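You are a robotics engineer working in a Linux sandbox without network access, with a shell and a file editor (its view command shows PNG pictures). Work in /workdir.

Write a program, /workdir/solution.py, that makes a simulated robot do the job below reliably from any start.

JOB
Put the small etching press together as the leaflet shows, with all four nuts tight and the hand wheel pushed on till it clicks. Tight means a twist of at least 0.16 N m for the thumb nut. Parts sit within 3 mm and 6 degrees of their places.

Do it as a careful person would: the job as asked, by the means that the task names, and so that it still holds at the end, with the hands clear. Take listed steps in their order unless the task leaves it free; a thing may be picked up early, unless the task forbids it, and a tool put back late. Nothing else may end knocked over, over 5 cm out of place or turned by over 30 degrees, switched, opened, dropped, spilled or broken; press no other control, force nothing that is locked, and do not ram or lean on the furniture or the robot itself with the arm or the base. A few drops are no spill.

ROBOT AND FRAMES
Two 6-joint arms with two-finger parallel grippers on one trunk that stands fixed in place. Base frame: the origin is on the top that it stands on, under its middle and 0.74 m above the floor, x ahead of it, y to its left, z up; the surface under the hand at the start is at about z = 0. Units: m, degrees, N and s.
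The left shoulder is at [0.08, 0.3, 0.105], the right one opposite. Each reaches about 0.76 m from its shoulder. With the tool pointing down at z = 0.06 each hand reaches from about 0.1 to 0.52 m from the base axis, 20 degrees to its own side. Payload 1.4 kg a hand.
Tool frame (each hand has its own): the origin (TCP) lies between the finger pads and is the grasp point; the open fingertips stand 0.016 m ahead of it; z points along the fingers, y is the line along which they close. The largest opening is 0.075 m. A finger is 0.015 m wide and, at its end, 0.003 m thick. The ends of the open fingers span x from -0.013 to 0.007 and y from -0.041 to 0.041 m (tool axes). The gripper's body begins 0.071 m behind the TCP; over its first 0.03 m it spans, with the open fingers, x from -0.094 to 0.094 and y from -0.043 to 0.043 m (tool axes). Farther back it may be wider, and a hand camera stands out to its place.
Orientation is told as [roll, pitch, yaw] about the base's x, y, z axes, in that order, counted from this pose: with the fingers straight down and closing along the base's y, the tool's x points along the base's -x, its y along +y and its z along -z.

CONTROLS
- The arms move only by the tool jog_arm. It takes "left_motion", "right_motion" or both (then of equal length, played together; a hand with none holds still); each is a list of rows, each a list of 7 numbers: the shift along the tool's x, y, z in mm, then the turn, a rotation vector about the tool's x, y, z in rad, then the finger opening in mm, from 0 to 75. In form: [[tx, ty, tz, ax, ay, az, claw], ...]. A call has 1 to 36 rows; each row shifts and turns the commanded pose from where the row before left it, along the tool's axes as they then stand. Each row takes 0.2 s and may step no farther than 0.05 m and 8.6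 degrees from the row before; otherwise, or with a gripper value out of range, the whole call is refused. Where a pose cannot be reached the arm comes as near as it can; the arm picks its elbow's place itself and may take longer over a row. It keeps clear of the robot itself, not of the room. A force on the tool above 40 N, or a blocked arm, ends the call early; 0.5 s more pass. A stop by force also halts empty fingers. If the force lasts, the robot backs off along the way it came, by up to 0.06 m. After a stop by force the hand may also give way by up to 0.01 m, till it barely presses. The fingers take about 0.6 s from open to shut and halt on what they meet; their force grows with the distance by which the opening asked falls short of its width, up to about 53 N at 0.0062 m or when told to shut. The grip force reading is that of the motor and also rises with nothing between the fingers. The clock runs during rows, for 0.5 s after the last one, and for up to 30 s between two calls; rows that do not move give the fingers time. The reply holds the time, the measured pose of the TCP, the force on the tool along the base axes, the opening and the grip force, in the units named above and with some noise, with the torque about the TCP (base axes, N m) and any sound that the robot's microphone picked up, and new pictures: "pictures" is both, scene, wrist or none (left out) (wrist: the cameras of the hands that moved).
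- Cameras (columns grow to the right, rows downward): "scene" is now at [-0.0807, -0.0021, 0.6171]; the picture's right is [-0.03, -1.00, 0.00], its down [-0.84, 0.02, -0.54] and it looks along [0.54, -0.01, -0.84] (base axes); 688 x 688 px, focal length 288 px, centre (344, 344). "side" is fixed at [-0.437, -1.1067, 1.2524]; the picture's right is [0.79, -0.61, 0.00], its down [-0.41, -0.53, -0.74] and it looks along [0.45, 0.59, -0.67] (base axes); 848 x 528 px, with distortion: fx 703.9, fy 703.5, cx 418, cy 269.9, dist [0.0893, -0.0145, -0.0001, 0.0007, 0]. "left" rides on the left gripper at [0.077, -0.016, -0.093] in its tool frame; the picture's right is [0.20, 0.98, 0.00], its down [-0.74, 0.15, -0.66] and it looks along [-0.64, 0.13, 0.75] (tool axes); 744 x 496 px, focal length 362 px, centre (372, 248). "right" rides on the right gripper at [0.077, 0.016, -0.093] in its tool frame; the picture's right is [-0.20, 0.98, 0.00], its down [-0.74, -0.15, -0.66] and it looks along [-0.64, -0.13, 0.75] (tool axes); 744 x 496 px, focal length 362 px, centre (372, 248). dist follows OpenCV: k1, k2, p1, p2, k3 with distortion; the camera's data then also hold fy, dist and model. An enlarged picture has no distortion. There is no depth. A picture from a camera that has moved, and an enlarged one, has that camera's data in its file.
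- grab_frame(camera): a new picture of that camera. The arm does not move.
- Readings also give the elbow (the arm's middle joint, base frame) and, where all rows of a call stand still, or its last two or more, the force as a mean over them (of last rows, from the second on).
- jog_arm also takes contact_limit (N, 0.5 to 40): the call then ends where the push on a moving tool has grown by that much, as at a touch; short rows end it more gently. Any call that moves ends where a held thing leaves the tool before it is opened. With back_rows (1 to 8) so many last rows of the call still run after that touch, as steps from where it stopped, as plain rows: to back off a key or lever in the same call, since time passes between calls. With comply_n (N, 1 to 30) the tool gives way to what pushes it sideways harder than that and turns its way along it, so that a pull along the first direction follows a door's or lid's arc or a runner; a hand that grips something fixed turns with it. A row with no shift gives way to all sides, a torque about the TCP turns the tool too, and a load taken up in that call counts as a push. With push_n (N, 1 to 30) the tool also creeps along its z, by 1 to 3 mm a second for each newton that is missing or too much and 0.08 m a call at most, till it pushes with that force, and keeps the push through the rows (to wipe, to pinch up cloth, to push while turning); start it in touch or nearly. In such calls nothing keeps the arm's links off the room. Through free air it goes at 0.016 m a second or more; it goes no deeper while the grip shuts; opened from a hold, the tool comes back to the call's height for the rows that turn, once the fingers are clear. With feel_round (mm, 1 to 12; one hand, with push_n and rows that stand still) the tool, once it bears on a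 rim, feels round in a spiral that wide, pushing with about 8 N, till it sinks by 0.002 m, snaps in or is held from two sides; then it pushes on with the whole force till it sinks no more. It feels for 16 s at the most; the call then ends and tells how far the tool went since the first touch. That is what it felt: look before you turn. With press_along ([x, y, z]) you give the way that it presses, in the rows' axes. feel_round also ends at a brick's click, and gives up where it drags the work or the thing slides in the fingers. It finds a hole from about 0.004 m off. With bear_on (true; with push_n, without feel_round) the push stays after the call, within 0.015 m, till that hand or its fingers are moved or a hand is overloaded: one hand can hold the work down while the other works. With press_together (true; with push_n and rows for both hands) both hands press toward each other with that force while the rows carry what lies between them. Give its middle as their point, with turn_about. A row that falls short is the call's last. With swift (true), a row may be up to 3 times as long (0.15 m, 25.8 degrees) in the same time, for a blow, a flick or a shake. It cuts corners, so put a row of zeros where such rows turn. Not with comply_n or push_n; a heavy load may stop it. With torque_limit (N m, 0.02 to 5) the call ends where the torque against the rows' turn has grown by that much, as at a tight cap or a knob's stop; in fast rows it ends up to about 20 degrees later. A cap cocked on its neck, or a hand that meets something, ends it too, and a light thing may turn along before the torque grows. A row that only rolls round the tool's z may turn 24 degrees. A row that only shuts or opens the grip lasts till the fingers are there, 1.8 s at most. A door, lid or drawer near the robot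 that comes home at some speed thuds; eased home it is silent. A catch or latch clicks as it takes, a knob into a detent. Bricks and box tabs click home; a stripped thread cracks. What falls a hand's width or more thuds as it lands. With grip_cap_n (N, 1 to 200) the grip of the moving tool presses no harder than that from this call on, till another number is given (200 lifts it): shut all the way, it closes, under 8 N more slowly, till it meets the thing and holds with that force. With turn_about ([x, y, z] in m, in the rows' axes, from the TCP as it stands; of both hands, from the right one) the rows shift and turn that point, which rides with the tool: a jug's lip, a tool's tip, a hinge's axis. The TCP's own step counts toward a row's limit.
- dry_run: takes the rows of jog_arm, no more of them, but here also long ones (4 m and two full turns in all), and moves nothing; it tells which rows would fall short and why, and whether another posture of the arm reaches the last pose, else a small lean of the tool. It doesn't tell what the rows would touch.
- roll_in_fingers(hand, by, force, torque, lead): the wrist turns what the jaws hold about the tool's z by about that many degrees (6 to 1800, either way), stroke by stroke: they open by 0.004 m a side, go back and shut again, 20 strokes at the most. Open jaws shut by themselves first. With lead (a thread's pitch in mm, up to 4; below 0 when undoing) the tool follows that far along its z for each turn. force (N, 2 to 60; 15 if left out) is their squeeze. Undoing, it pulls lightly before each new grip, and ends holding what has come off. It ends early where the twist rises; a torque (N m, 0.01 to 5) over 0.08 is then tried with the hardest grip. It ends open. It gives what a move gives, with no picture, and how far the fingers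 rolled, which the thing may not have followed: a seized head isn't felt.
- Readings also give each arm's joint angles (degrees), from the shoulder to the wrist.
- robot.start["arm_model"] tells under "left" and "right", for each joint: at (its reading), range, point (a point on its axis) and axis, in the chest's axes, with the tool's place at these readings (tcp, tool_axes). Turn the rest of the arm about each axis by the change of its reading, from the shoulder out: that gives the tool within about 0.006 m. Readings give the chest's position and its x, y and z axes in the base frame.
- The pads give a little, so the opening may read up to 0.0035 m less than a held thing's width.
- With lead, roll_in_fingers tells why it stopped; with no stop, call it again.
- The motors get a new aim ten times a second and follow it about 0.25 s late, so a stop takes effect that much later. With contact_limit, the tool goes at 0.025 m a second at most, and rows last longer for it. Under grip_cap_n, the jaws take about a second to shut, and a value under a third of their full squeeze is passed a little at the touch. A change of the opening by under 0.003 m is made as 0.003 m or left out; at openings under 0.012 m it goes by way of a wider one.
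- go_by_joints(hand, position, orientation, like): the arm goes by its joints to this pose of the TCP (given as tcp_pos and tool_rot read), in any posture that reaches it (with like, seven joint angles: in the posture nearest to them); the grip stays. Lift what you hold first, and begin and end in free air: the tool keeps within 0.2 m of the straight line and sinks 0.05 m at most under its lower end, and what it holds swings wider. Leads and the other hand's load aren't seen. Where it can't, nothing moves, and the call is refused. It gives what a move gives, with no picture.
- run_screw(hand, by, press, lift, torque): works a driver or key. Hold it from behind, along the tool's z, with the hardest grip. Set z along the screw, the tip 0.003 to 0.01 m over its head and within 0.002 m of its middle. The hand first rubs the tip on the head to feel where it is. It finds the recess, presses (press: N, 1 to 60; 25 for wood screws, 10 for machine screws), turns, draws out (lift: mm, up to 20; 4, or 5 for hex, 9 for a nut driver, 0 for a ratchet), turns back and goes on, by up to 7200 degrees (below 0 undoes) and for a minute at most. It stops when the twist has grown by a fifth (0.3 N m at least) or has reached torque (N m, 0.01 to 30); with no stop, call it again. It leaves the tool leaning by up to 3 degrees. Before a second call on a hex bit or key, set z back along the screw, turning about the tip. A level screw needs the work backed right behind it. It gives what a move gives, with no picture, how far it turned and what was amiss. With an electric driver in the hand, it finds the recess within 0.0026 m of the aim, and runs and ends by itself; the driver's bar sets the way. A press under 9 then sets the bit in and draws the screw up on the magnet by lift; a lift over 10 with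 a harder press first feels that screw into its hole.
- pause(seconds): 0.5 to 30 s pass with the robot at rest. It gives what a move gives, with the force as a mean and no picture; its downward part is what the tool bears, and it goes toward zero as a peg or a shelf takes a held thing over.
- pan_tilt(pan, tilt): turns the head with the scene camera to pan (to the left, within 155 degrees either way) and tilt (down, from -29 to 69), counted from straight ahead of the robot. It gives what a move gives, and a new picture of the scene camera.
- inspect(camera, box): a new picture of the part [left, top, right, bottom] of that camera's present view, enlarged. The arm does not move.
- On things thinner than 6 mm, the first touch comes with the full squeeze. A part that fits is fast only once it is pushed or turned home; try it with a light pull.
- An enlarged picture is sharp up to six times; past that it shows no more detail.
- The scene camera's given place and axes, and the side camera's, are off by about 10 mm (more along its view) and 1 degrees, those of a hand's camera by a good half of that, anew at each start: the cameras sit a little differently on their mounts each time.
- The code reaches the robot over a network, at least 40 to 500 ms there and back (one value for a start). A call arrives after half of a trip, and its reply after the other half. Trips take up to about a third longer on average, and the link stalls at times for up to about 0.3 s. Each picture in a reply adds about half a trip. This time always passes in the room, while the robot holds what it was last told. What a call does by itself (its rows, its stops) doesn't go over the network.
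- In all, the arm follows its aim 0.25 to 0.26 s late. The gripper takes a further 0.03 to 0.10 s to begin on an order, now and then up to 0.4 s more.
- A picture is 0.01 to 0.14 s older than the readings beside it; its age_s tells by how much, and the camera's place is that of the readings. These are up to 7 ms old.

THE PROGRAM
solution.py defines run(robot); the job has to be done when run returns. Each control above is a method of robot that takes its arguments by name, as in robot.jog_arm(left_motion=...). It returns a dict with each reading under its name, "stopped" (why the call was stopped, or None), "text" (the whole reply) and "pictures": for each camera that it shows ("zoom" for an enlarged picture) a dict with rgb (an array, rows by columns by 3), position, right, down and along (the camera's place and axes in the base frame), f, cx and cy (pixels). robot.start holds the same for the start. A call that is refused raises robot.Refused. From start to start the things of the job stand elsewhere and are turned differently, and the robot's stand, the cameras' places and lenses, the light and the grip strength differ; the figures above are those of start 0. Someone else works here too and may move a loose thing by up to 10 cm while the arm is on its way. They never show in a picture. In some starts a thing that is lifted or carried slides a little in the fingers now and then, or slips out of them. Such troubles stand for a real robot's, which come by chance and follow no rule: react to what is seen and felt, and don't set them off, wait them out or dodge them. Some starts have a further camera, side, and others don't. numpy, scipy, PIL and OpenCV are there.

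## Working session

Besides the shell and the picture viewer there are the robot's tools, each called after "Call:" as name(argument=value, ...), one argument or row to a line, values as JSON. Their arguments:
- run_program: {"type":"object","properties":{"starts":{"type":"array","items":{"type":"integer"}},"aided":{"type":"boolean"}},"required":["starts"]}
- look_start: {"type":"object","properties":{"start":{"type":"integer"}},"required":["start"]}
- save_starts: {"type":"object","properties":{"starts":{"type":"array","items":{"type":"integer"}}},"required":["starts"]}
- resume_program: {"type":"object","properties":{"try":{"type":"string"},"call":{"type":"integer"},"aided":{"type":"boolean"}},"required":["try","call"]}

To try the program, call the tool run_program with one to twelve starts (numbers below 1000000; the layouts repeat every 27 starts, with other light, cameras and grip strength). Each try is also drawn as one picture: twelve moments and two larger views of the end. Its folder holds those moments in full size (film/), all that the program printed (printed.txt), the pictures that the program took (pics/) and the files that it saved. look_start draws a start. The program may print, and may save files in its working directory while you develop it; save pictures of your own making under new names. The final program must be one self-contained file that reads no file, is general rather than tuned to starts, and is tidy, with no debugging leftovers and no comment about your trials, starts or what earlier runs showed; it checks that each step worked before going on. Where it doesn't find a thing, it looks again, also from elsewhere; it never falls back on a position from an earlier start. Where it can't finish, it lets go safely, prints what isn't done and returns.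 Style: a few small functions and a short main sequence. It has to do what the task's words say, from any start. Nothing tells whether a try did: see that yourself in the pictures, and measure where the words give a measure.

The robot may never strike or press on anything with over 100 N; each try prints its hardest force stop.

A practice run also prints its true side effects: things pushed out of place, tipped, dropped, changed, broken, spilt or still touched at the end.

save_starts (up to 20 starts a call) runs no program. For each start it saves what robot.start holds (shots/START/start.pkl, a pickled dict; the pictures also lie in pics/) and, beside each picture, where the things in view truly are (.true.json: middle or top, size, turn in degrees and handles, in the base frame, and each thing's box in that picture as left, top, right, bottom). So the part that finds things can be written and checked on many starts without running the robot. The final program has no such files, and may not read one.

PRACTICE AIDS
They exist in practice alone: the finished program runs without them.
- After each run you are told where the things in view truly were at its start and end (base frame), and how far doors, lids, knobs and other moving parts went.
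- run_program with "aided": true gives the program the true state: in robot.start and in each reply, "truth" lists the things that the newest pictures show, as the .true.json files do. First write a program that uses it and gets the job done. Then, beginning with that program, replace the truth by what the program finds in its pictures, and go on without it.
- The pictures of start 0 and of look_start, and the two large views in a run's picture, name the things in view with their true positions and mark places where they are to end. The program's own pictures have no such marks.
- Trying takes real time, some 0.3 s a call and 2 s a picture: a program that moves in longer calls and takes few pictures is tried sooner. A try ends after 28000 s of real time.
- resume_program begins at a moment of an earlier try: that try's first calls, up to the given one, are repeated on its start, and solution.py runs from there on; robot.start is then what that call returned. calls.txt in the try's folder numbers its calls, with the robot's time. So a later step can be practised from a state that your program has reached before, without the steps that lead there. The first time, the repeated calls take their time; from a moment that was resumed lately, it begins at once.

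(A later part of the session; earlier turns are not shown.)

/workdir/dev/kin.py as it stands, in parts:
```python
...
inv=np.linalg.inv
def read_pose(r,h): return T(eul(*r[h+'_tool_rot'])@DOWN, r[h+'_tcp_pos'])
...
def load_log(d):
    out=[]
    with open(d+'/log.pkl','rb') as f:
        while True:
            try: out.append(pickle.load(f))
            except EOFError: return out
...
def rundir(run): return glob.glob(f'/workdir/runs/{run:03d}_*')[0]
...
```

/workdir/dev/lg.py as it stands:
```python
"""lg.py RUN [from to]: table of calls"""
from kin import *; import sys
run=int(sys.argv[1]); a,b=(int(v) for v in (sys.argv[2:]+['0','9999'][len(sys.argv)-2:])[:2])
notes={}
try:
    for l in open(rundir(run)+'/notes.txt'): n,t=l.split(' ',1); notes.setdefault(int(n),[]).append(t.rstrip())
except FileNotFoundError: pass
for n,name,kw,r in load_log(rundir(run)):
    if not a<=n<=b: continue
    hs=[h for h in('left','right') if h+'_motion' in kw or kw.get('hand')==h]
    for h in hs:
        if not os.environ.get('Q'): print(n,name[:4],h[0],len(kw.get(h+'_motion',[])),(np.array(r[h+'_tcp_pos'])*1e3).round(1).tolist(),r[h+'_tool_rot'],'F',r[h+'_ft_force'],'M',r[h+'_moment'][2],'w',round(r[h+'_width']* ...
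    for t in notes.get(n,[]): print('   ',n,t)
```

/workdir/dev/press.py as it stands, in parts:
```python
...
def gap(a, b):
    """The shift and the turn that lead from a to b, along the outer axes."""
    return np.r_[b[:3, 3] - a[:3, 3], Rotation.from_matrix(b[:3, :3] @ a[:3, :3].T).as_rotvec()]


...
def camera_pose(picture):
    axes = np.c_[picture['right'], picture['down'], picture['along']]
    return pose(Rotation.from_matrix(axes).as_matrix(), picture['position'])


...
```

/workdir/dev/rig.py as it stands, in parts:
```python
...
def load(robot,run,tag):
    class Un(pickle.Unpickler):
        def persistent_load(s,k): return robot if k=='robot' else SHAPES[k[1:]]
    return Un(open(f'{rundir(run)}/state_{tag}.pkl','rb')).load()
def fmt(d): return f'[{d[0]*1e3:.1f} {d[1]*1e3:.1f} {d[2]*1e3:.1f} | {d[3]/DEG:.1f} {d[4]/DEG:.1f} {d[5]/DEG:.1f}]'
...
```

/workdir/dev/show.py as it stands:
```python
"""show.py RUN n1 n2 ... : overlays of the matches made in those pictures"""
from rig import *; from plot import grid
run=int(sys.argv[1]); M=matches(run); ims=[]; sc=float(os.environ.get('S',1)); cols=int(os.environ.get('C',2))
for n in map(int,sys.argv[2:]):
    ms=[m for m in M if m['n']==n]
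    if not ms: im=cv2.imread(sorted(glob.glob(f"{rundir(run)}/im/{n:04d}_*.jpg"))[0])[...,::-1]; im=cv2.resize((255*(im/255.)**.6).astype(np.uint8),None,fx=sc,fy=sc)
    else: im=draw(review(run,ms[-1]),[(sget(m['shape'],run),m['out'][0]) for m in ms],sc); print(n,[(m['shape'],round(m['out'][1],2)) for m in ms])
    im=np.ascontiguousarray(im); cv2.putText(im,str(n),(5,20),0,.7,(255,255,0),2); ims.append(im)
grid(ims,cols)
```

```bash
cd /workdir/runs; d=$(ls | tail -1); grep -v "follow\|match" $d/notes.txt | cut -c1-110
```

```text
8 STEER [-0.6 -0.4 2.1 | -0.3 0.3 -0.1]
12 HELD [1.8 -0.1 0.2 | 0.0 0.3 0.1]
17 STEER [-1.4 -4.2 -0.3 | -0.5 -0.1 0.6]
19 STEER [-1.7 -0.4 -0.3 | 0.0 0.2 -0.0]
23 STEER [-1.6 -1.5 1.2 | -0.3 0.0 -0.4]
25 STEER [-2.1 -0.8 -0.4 | 0.0 0.0 -0.5]
27 STEER [-2.5 -0.8 0.9 | 0.1 0.1 -0.0]
29 STEER [-0.7 -2.2 1.5 | 0.1 0.2 -0.5]
31 STEER [-1.2 -2.3 0.3 | -0.2 0.1 0.0]
33 STEER [-1.3 -0.7 -0.3 | 0.1 0.1 0.1]
33 HELD [2.3 -0.1 -0.2 | 0.1 0.5 -0.0]
35 LOW [-3.0 -0.6 11.9 | -0.7 -0.1 -0.1]
36 LOW [0.5 0.6 11.8 | -0.6 -0.4 0.0]
39 SEAT lower roller [0.8 0.9 0.2 | -0.2 0.0 -0.3] 0.9158653846153846
48 STEER [-2.4 1.2 -2.8 | 0.1 0.7 -0.1]
50 STEER [-1.4 1.4 -0.4 | -0.2 0.2 -0.2]
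52 STEER [-1.4 1.5 -1.0 | 0.1 0.3 -0.1]
56 HELD [-0.8 1.6 -0.9 | -0.2 0.2 1.1]
61 STEER [-0.5 -0.9 -3.5 | 0.4 0.9 -0.2]
65 STEER [2.4 0.4 0.9 | -0.3 0.4 -0.1]
67 STEER [-1.3 -0.7 -0.7 | -0.2 -0.0 -0.1]
69 STEER [-0.6 -1.0 0.6 | -0.1 -0.2 0.0]
71 STEER [-0.4 -1.3 1.2 | -0.1 0.1 -0.2]
73 STEER [0.8 -1.4 0.6 | -0.1 0.2 -0.1]
75 STEER [0.5 -0.3 -0.1 | 0.1 0.1 -0.2]
75 HELD [0.9 0.5 3.3 | -0.3 -4.7 0.3]
76 LOW [-0.6 -1.2 2.4 | -0.4 -0.4 0.1]
77 LOW [0.1 -0.6 1.7 | -0.4 -0.4 0.2]
80 SEAT bed plate [-0.6 -0.8 -1.2 | -0.3 0.2 -0.1] 0.96875
90 STEER [-1.5 1.8 1.5 | -0.2 0.1 0.4]
92 STEER [-2.4 0.4 -1.1 | -0.2 0.2 0.3]
94 STEER [-2.4 1.5 0.3 | 0.1 -0.0 -0.0]
98 HELD [-1.2 1.1 0.3 | -0.2 -0.2 1.3]
103 STEER [-0.2 3.0 3.8 | 0.3 0.1 0.6]
105 STEER [-0.8 -0.0 0.1 | -0.2 0.1 -0.2]
109 STEER [-0.5 1.2 0.7 | 0.2 -0.1 -0.0]
111 STEER [-0.8 -0.3 -1.2 | -0.3 0.4 0.2]
113 STEER [-0.2 0.2 -1.5 | -0.3 -0.0 0.1]
113 HELD [-2.1 1.0 0.6 | -0.4 0.1 1.2]
114 LOW [-0.5 -0.1 0.8 | -0.3 0.1 0.0]
115 LOW [0.4 -0.9 0.9 | -0.4 0.2 -0.2]
118 SEAT felt [-0.5 0.2 -0.9 | 0.3 -0.1 -0.8] 1.0
129 STEER [-0.5 -0.6 0.3 | -0.1 0.2 0.1]
133 HELD [0.1 0.0 -0.2 | -0.0 0.4 0.0]
138 STEER [-0.3 -3.6 1.0 | -3.0 0.1 -0.5]
140 STEER [-2.2 -2.7 0.5 | -0.4 0.1 -0.1]
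144 STEER [-2.2 -1.9 2.9 | -0.1 0.2 -0.1]
146 STEER [-0.1 -0.8 -0.8 | -0.5 0.3 -0.2]
148 STEER [-2.9 -1.4 1.1 | -0.2 -0.0 0.0]
150 STEER [-2.0 -1.4 0.2 | 0.2 0.1 -0.3]
152 STEER [-0.8 -2.2 1.3 | -0.2 -0.2 -0.1]
154 STEER [-1.9 -2.7 -1.3 | 0.4 0.1 0.2]
154 HELD [-0.1 0.6 3.2 | -0.2 5.7 -0.9]
155 LOW [-2.4 -3.0 17.6 | -2.2 -0.3 0.3]
156 LOW [0.4 -1.6 17.3 | 8.5 -0.2 -0.1]
159 SEAT top roller [2.2 -0.1 0.7 | 0.2 0.0 0.2] 0.41600000000000004
169 STEER [-0.5 0.0 1.7 | 0.4 -0.3 0.1]
173 HELD [-0.4 -0.2 0.8 | 0.1 -1.4 -0.1]
178 STEER [0.5 1.3 3.5 | 0.4 -0.2 0.4]
182 STEER [0.0 0.6 -4.0 | -0.8 -0.6 -0.0]
184 STEER [-0.8 1.0 -3.5 | -0.3 0.3 -0.1]
186 STEER [-0.5 0.8 -3.3 | -0.2 0.0 -0.2]
188 STEER [-0.7 1.0 -3.1 | -0.1 0.3 -0.0]
190 STEER [1.2 0.8 -3.0 | -0.4 0.2 -0.0]
192 STEER [1.0 1.5 0.3 | 0.1 -0.7 -0.0]
192 HELD [0.2 -0.1 -0.6 | -0.8 -0.9 0.3]
193 LOW [-2.3 -1.7 24.6 | 2.3 -0.6 -0.0]
194 LOW [-1.5 -2.6 24.8 | 2.3 -0.7 -0.2]
197 SEAT bearing bar [-1.8 -1.1 -0.5 | 0.0 0.3 2.4] 0.5467511885895404
206 STEER [-2.1 0.5 -1.3 | 0.0 -0.0 -0.0]
208 STEER [-1.2 1.5 1.0 | 0.0 0.2 -0.2]
210 STEER [-1.2 1.6 1.8 | 0.2 -0.4 0.3]
214 HELD [-1.8 -0.1 2.0 | 0.0 -1.7 -0.1]
219 STEER [0.4 0.7 -1.1 | 0.2 -0.7 0.8]
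223 STEER [-0.9 -1.1 1.8 | -0.6 0.9 -0.7]
225 STEER [0.4 0.1 -0.9 | -0.1 0.2 0.1]
225 HELD [-1.4 0.1 0.4 | -0.9 -1.4 0.0]
226 LOW [-0.6 -0.2 20.9 | 1.5 -1.1 -0.1]
227 LOW [-0.4 -1.0 21.2 | 1.4 -0.8 -0.1]
230 SEAT bearing bar [8.9 -4.4 2.2 | 0.2 0.3 1.0] 0.33064516129032256
```

```bash
cd /workdir/dev; Q=1 python3 lg.py 14 22 35 | cut -c1-170; python3 lg.py 14 155 155;python3 lg.py 14 226 226; python3 show.py 14 36 154 156 225 227 230
```

```text
    22    follow miss [-0.5 0.2 -1.2 | 0.2 0.1 0.1] dq [0.06 0.16 0.08 0.01 0.02 0.16] bias [-0.1 -0.8 -0.8 -0.3 -0.  -0.2]
    23 match lower roller 0.72 moved [0.2 0.0 -0.1 | 0.1 -0.1 0.3]
    23 match frame 0.81 moved [-0.5 -0.2 -0.4 | -0.0 0.0 0.1]
    23 STEER [-1.6 -1.5 1.2 | -0.3 0.0 -0.4]
    24    follow miss [0.7 -0.3 0.4 | -0.2 0.0 0.1] dq [-0.14 -0.06 -0.03 -0.1  -0.11 -0.05] bias [-0.1 -0.8 -0.8 -0.2  0.1 -0.2]
    25 match lower roller 0.77 moved [0.1 0.3 0.1 | 0.2 -0.0 0.3]
    25 match frame 0.84 moved [-0.1 0.2 -0.1 | -0.0 0.0 -0.1]
    25 STEER [-2.1 -0.8 -0.4 | 0.0 0.0 -0.5]
    26    follow miss [1.2 -0.5 -0.2 | -0.1 0.0 -0.2] dq [-0.16  0.15 -0.14 -0.06 -0.11 -0.38] bias [ 0.  -0.9 -0.7 -0.2  0.1  0.1]
    27 match lower roller 0.74 moved [0.2 -0.1 -0.1 | 0.0 -0.0 0.3]
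    27 match frame 0.84 moved [-0.3 0.3 -0.3 | 0.1 -0.0 0.0]
    27 STEER [-2.5 -0.8 0.9 | 0.1 0.1 -0.0]
    28    follow miss [-0.3 0.8 -0.8 | -0.1 -0.0 0.1] dq [-0.02 -0.26  0.5  -0.32 -0.02  0.1 ] bias [ 0.1 -0.7 -1.  -0.   0.1 -0. ]
    29 match lower roller 0.72 moved [0.2 0.1 0.1 | -0.1 -0.0 0.3]
    29 match frame 0.82 moved [0.1 0.3 0.1 | 0.0 0.0 -0.0]
    29 STEER [-0.7 -2.2 1.5 | 0.1 0.2 -0.5]
    30    follow miss [0.0 0.9 0.6 | 0.1 -0.1 -0.1] dq [-0.   -0.12  0.    0.18  0.11 -0.08] bias [ 0.1 -0.7 -1.  -0.1  0.1  0. ]
    31 match lower roller 0.78 moved [0.1 -0.2 -0.2 | -0.0 -0.0 0.0]
    31 match frame 0.80 moved [0.4 -0.5 0.5 | -0.1 0.0 0.0]
    31 STEER [-1.2 -2.3 0.3 | -0.2 0.1 0.0]
    32    follow miss [-0.2 -1.1 0.5 | 0.0 -0.1 -0.0] dq [ 0.15  0.18 -0.34  0.13  0.13  0.13] bias [-0.  -0.8 -0.8 -0.2 -0.  -0. ]
    33 match lower roller 0.71 moved [-0.1 0.1 0.1 | -0.1 0.0 -0.1]
    33 match frame 0.83 moved [-0.3 -0.3 -0.0 | 0.0 -0.0 -0.0]
    33 STEER [-1.3 -0.7 -0.3 | 0.1 0.1 0.1]
    33 HELD [2.3 -0.1 -0.2 | 0.1 0.5 -0.0]
    35    follow miss [-4.5 -1.5 12.9 | -0.6 0.0 -0.1] dq [ 0.67 -1.31 -1.35  2.12 -0.13  0.61] bias [-0.   0.  -0.  -1.5 -0.  -0. ]
    35 LOW [-3.0 -0.6 11.9 | -0.7 -0.1 -0.1]
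155 jog_ l 19 [194.2, -10.4, 98.5] [0.7, -18.0, -90.3] F [0.8, -2.2, 14.9] M -0.04 w 27.0 51   
    155    follow miss [-4.5 -5.7 18.6 | -1.8 -0.2 0.5] dq [ 0.85 -1.5  -2.38  1.96 -0.21  1.45] bias [ 0.4  0.4  0.5 -2.2  0.1  0.4]
    155 LOW [-2.4 -3.0 17.6 | -2.2 -0.3 0.3]
226 jog_ r 16 [196.6, -62.1, 116.2] [-0.8, -9.0, 3.9] F [0.8, 1.1, 21.0] M -0.05 w 15.1 51   ['stops so far: 1, the hardest at 40 N']
    226    follow miss [-0.2 -0.0 21.9 | 1.4 -0.9 0.0] dq [ 0.01 -1.91 -3.01  3.28 -0.04 -0.02] bias [ 0.1 -0.4  1.2 -1.6 -0.1  0.1]
    226 LOW [-0.6 -0.2 20.9 | 1.5 -1.1 -0.1]
36 [('lower roller', np.float64(0.49)), ('frame', np.float64(0.71))]
154 [('top roller', np.float64(0.72)), ('shape11', np.float64(0.71))]
156 [('top roller', np.float64(0.4)), ('shape11', np.float64(0.73))]
225 [('bearing bar', np.float64(0.9)), ('shape16', np.float64(0.79))]
227 [('bearing bar', np.float64(0.84)), ('shape16', np.float64(0.78))]
230 [('shape16', np.float64(0.58)), ('bearing bar', np.float64(0.33))]
```

View /tmp/m.png

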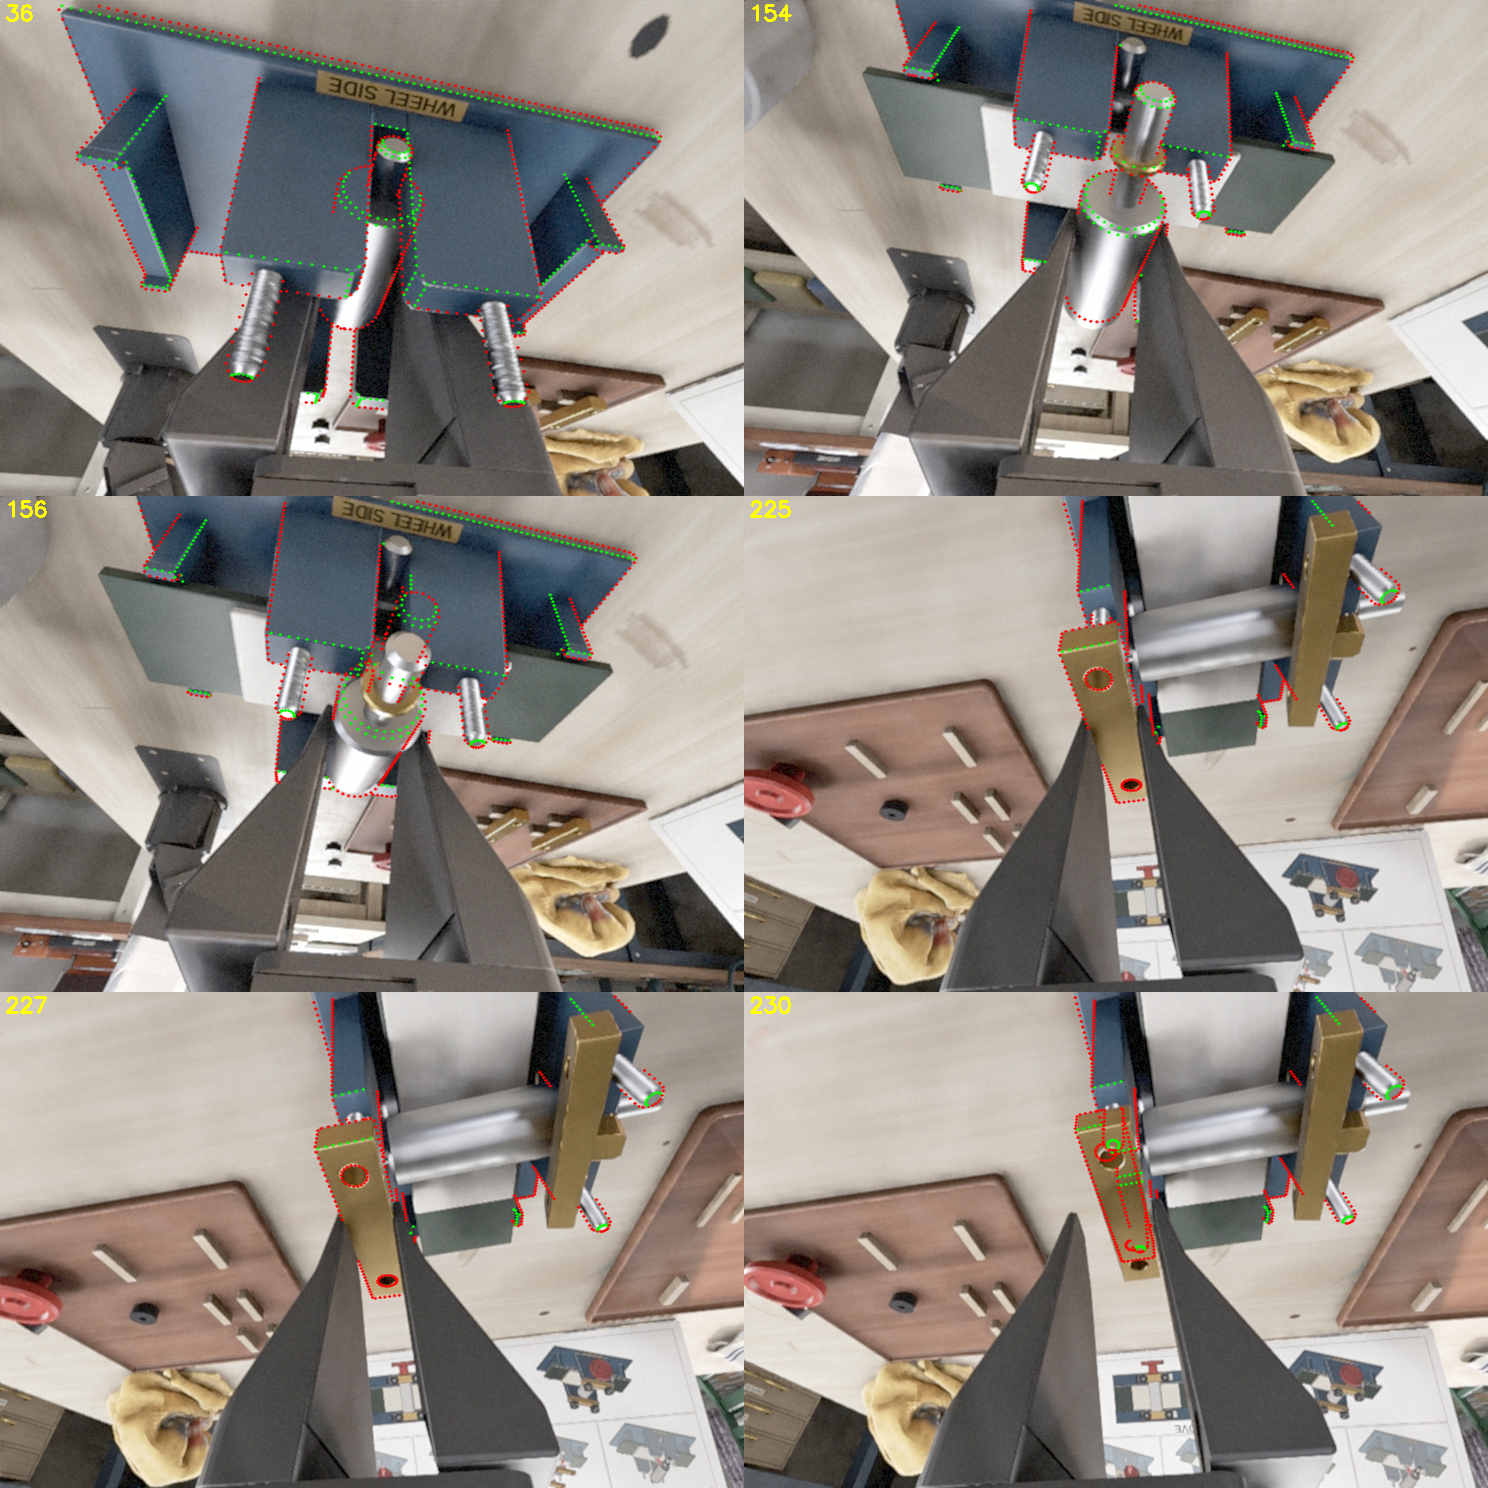

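```bash
cd /workdir/dev; cat > k3.py <<'E'
from rig import *
from kin import *
import press as P
job=load(None,14,'p0'); L=load_log(rundir(14))
for h,a,rng in (('left',job.left,range(15,36)),('right',job.right,range(100,114))):
  for i in rng:
    n,name,kw,r=L[i]
    if name=='grab_frame':
        c=camera_pose(r['pictures'][h])@np.linalg.inv(a.told_mount); t=read_pose(L[i-1][3],h)
        print(n,fmt(gap(t,c)),r['pictures'][h]['age_s'])
E
python3 k3.py
```

```text
15 [1.4 1.3 -0.2 | 0.1 -0.1 -0.1] 0.107
17 [1.1 1.1 -0.2 | 0.0 -0.1 0.0] 0.091
19 [1.1 1.0 -0.2 | -0.0 -0.1 0.1] 0.105
21 [1.5 0.9 -0.0 | -0.0 -0.1 0.0] 0.109
23 [1.5 1.0 -0.4 | -0.0 -0.0 0.1] 0.106
25 [1.4 1.2 -0.3 | -0.0 -0.0 0.0] 0.097
27 [0.8 1.4 -0.8 | 0.1 -0.1 -0.0] 0.08
29 [1.1 1.5 -0.7 | 0.1 -0.1 0.1] 0.097
31 [1.6 1.3 -0.2 | 0.0 -0.0 0.0] 0.104
33 [1.1 1.2 -0.3 | -0.0 -0.1 0.0] 0.092
101 [-0.2 -0.8 -0.1 | -0.1 -0.0 -0.2] 0.087
103 [0.0 -0.2 -0.1 | -0.1 -0.0 -0.0] 0.108
105 [0.0 -0.4 -0.6 | -0.1 -0.0 -0.1] 0.085
107 [0.1 -0.2 0.1 | -0.1 -0.0 -0.1] 0.101
109 [0.4 -0.4 -0.1 | -0.0 -0.1 -0.0] 0.078
111 [-0.0 -0.4 0.1 | -0.1 -0.0 -0.0] 0.082
113 [0.2 -0.3 -0.0 | 0.0 -0.0 -0.0] 0.102
```

```bash
cd /workdir; ls -la . dev runs; wc -l dev/*.py
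```

```text
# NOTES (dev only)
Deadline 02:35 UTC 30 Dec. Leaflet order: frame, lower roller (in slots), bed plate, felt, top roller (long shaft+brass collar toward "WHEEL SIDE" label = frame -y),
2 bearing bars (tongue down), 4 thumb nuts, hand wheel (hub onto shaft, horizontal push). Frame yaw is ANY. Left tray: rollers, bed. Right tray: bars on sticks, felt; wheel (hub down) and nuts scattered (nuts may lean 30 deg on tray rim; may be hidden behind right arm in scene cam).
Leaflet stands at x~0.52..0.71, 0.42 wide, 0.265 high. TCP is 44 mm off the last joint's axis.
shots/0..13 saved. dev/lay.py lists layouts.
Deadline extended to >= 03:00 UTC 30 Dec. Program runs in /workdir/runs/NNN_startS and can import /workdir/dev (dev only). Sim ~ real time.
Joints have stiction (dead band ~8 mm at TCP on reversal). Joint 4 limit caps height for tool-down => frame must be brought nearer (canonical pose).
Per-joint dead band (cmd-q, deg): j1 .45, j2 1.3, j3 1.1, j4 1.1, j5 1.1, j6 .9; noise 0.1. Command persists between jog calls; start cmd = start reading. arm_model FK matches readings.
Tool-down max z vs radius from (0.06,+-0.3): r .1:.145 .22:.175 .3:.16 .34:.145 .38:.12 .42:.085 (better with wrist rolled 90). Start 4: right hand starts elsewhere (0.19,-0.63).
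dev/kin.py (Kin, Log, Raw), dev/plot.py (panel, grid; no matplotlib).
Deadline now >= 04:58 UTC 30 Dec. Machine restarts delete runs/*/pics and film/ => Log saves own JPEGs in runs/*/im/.
Wrist cam: fingers enter from picture bottom, tips near (283,225)/(510,187) right cam at 75 mm; camera is a ~25mm cube on a stalk. Pole base near (0.04,0).
.:
total 40
drwxr-xr-x  7 agent agent 4096 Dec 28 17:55 .
drwxr-xr-x 22 root  root  4096 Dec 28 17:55 ..
drwxr-xr-x  3 agent agent 4096 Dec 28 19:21 dev
drwxr-xr-x  2 agent agent 4096 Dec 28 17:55 pics
drwxr-xr-x 17 agent agent 4096 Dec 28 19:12 runs
drwxr-xr-x 16 agent agent 4096 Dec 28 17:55 shots
-rw-r--r--  1 agent agent  261 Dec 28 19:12 solution.py
drwxr-xr-x  3 agent agent 4096 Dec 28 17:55 start0

dev:
total 212
drwxr-xr-x 3 agent agent  4096 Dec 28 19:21 .
drwxr-xr-x 7 agent agent  4096 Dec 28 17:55 ..
drwxr-xr-x 2 agent agent  4096 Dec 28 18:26 __pycache__
-rw-r--r-- 1 agent agent  1102 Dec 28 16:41 a1.py
-rw-r--r-- 1 agent agent   127 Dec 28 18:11 build.py
-rw-r--r-- 1 agent agent  1097 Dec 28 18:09 c1.py
-rw-r--r-- 1 agent agent  3459 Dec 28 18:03 f1.pkl
-rw-r--r-- 1 agent agent   877 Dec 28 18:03 f1.py
-rw-r--r-- 1 agent agent  3476 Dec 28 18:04 f2.pkl
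-rw-r--r-- 1 agent agent  1435 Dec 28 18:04 f2.py
-rw-r--r-- 1 agent agent  1728 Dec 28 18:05 f3.py
-rw-r--r-- 1 agent agent  2760 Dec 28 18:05 f4.py
-rw-r--r-- 1 agent agent   715 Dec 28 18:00 fm.py
-rw-r--r-- 1 agent agent  1075 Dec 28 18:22 k1.py
-rw-r--r-- 1 agent agent  1355 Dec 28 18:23 k2.py
-rw-r--r-- 1 agent agent   400 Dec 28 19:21 k3.py
-rw-r--r-- 1 agent agent  4450 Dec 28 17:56 kin.py
-rw-r--r-- 1 agent agent   512 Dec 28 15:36 lay.py
-rw-r--r-- 1 agent agent   555 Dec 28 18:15 lay2.py
-rw-r--r-- 1 agent agent  1024 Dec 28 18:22 lg.py
-rw-r--r-- 1 agent agent  2999 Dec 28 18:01 mot.py
-rw-r--r-- 1 agent agent  7880 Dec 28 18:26 p_1geo.py
-rw-r--r-- 1 agent agent  6842 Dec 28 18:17 p_2vis.py
-rw-r--r-- 1 agent agent 11318 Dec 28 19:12 p_3arm.py
-rw-r--r-- 1 agent agent  4893 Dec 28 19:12 p_5job.py
-rw-r--r-- 1 agent agent  4291 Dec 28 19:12 p_6part.py
-rw-r--r-- 1 agent agent  2018 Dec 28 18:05 pfit.py
-rw-r--r-- 1 agent agent  1336 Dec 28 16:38 plot.py
-rw-r--r-- 1 agent agent 35224 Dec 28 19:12 press.py
-rw-r--r-- 1 agent agent  4284 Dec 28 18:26 rig.py
-rw-r--r-- 1 agent agent   964 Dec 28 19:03 s1.py
-rw-r--r-- 1 agent agent   718 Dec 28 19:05 s2.py
-rw-r--r-- 1 agent agent   723 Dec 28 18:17 show.py
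-rw-r--r-- 1 agent agent   628 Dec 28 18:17 t1.py
-rw-r--r-- 1 agent agent  8755 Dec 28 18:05 vis.py

runs:
total 68
drwxr-xr-x 17 agent agent 4096 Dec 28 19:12 .
drwxr-xr-x  7 agent agent 4096 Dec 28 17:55 ..
drwxr-xr-x  2 agent agent 4096 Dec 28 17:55 001_start0
drwxr-xr-x  2 agent agent 4096 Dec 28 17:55 003_start0
drwxr-xr-x  2 agent agent 4096 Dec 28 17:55 004_start0
drwxr-xr-x  2 agent agent 4096 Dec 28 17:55 005_start0
drwxr-xr-x  5 agent agent 4096 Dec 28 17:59 006_start0
drwxr-xr-x  5 agent agent 4096 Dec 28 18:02 007_start0
drwxr-xr-x  7 agent agent 4096 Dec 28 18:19 008_start3
drwxr-xr-x  3 agent agent 4096 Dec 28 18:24 009_start3
drwxr-xr-x  7 agent agent 4096 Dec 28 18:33 010_start3
drwxr-xr-x  7 agent agent 4096 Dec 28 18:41 011_start3
drwxr-xr-x  7 agent agent 4096 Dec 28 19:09 012_start3
drwxr-xr-x  7 agent agent 4096 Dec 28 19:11 013_start0
drwxr-xr-x  7 agent agent 4096 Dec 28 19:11 013_start1
drwxr-xr-x  7 agent agent 4096 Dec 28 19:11 013_start5
drwxr-xr-x  7 agent agent 4096 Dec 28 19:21 014_start3
    16 dev/a1.py
     2 dev/build.py
    14 dev/c1.py
    13 dev/f1.py
    23 dev/f2.py
    27 dev/f3.py
    32 dev/f4.py
    11 dev/fm.py
    23 dev/k1.py
    28 dev/k2.py
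    10 dev/k3.py
    89 dev/kin.py
     9 dev/lay.py
     8 dev/lay2.py
    13 dev/lg.py
    47 dev/mot.py
   207 dev/p_1geo.py
   119 dev/p_2vis.py
   225 dev/p_3arm.py
   109 dev/p_5job.py
   116 dev/p_6part.py
    27 dev/pfit.py
    21 dev/plot.py
   776 dev/press.py
    74 dev/rig.py
    13 dev/s1.py
    13 dev/s2.py
     9 dev/show.py
    13 dev/t1.py
   143 dev/vis.py
  2230 total
```

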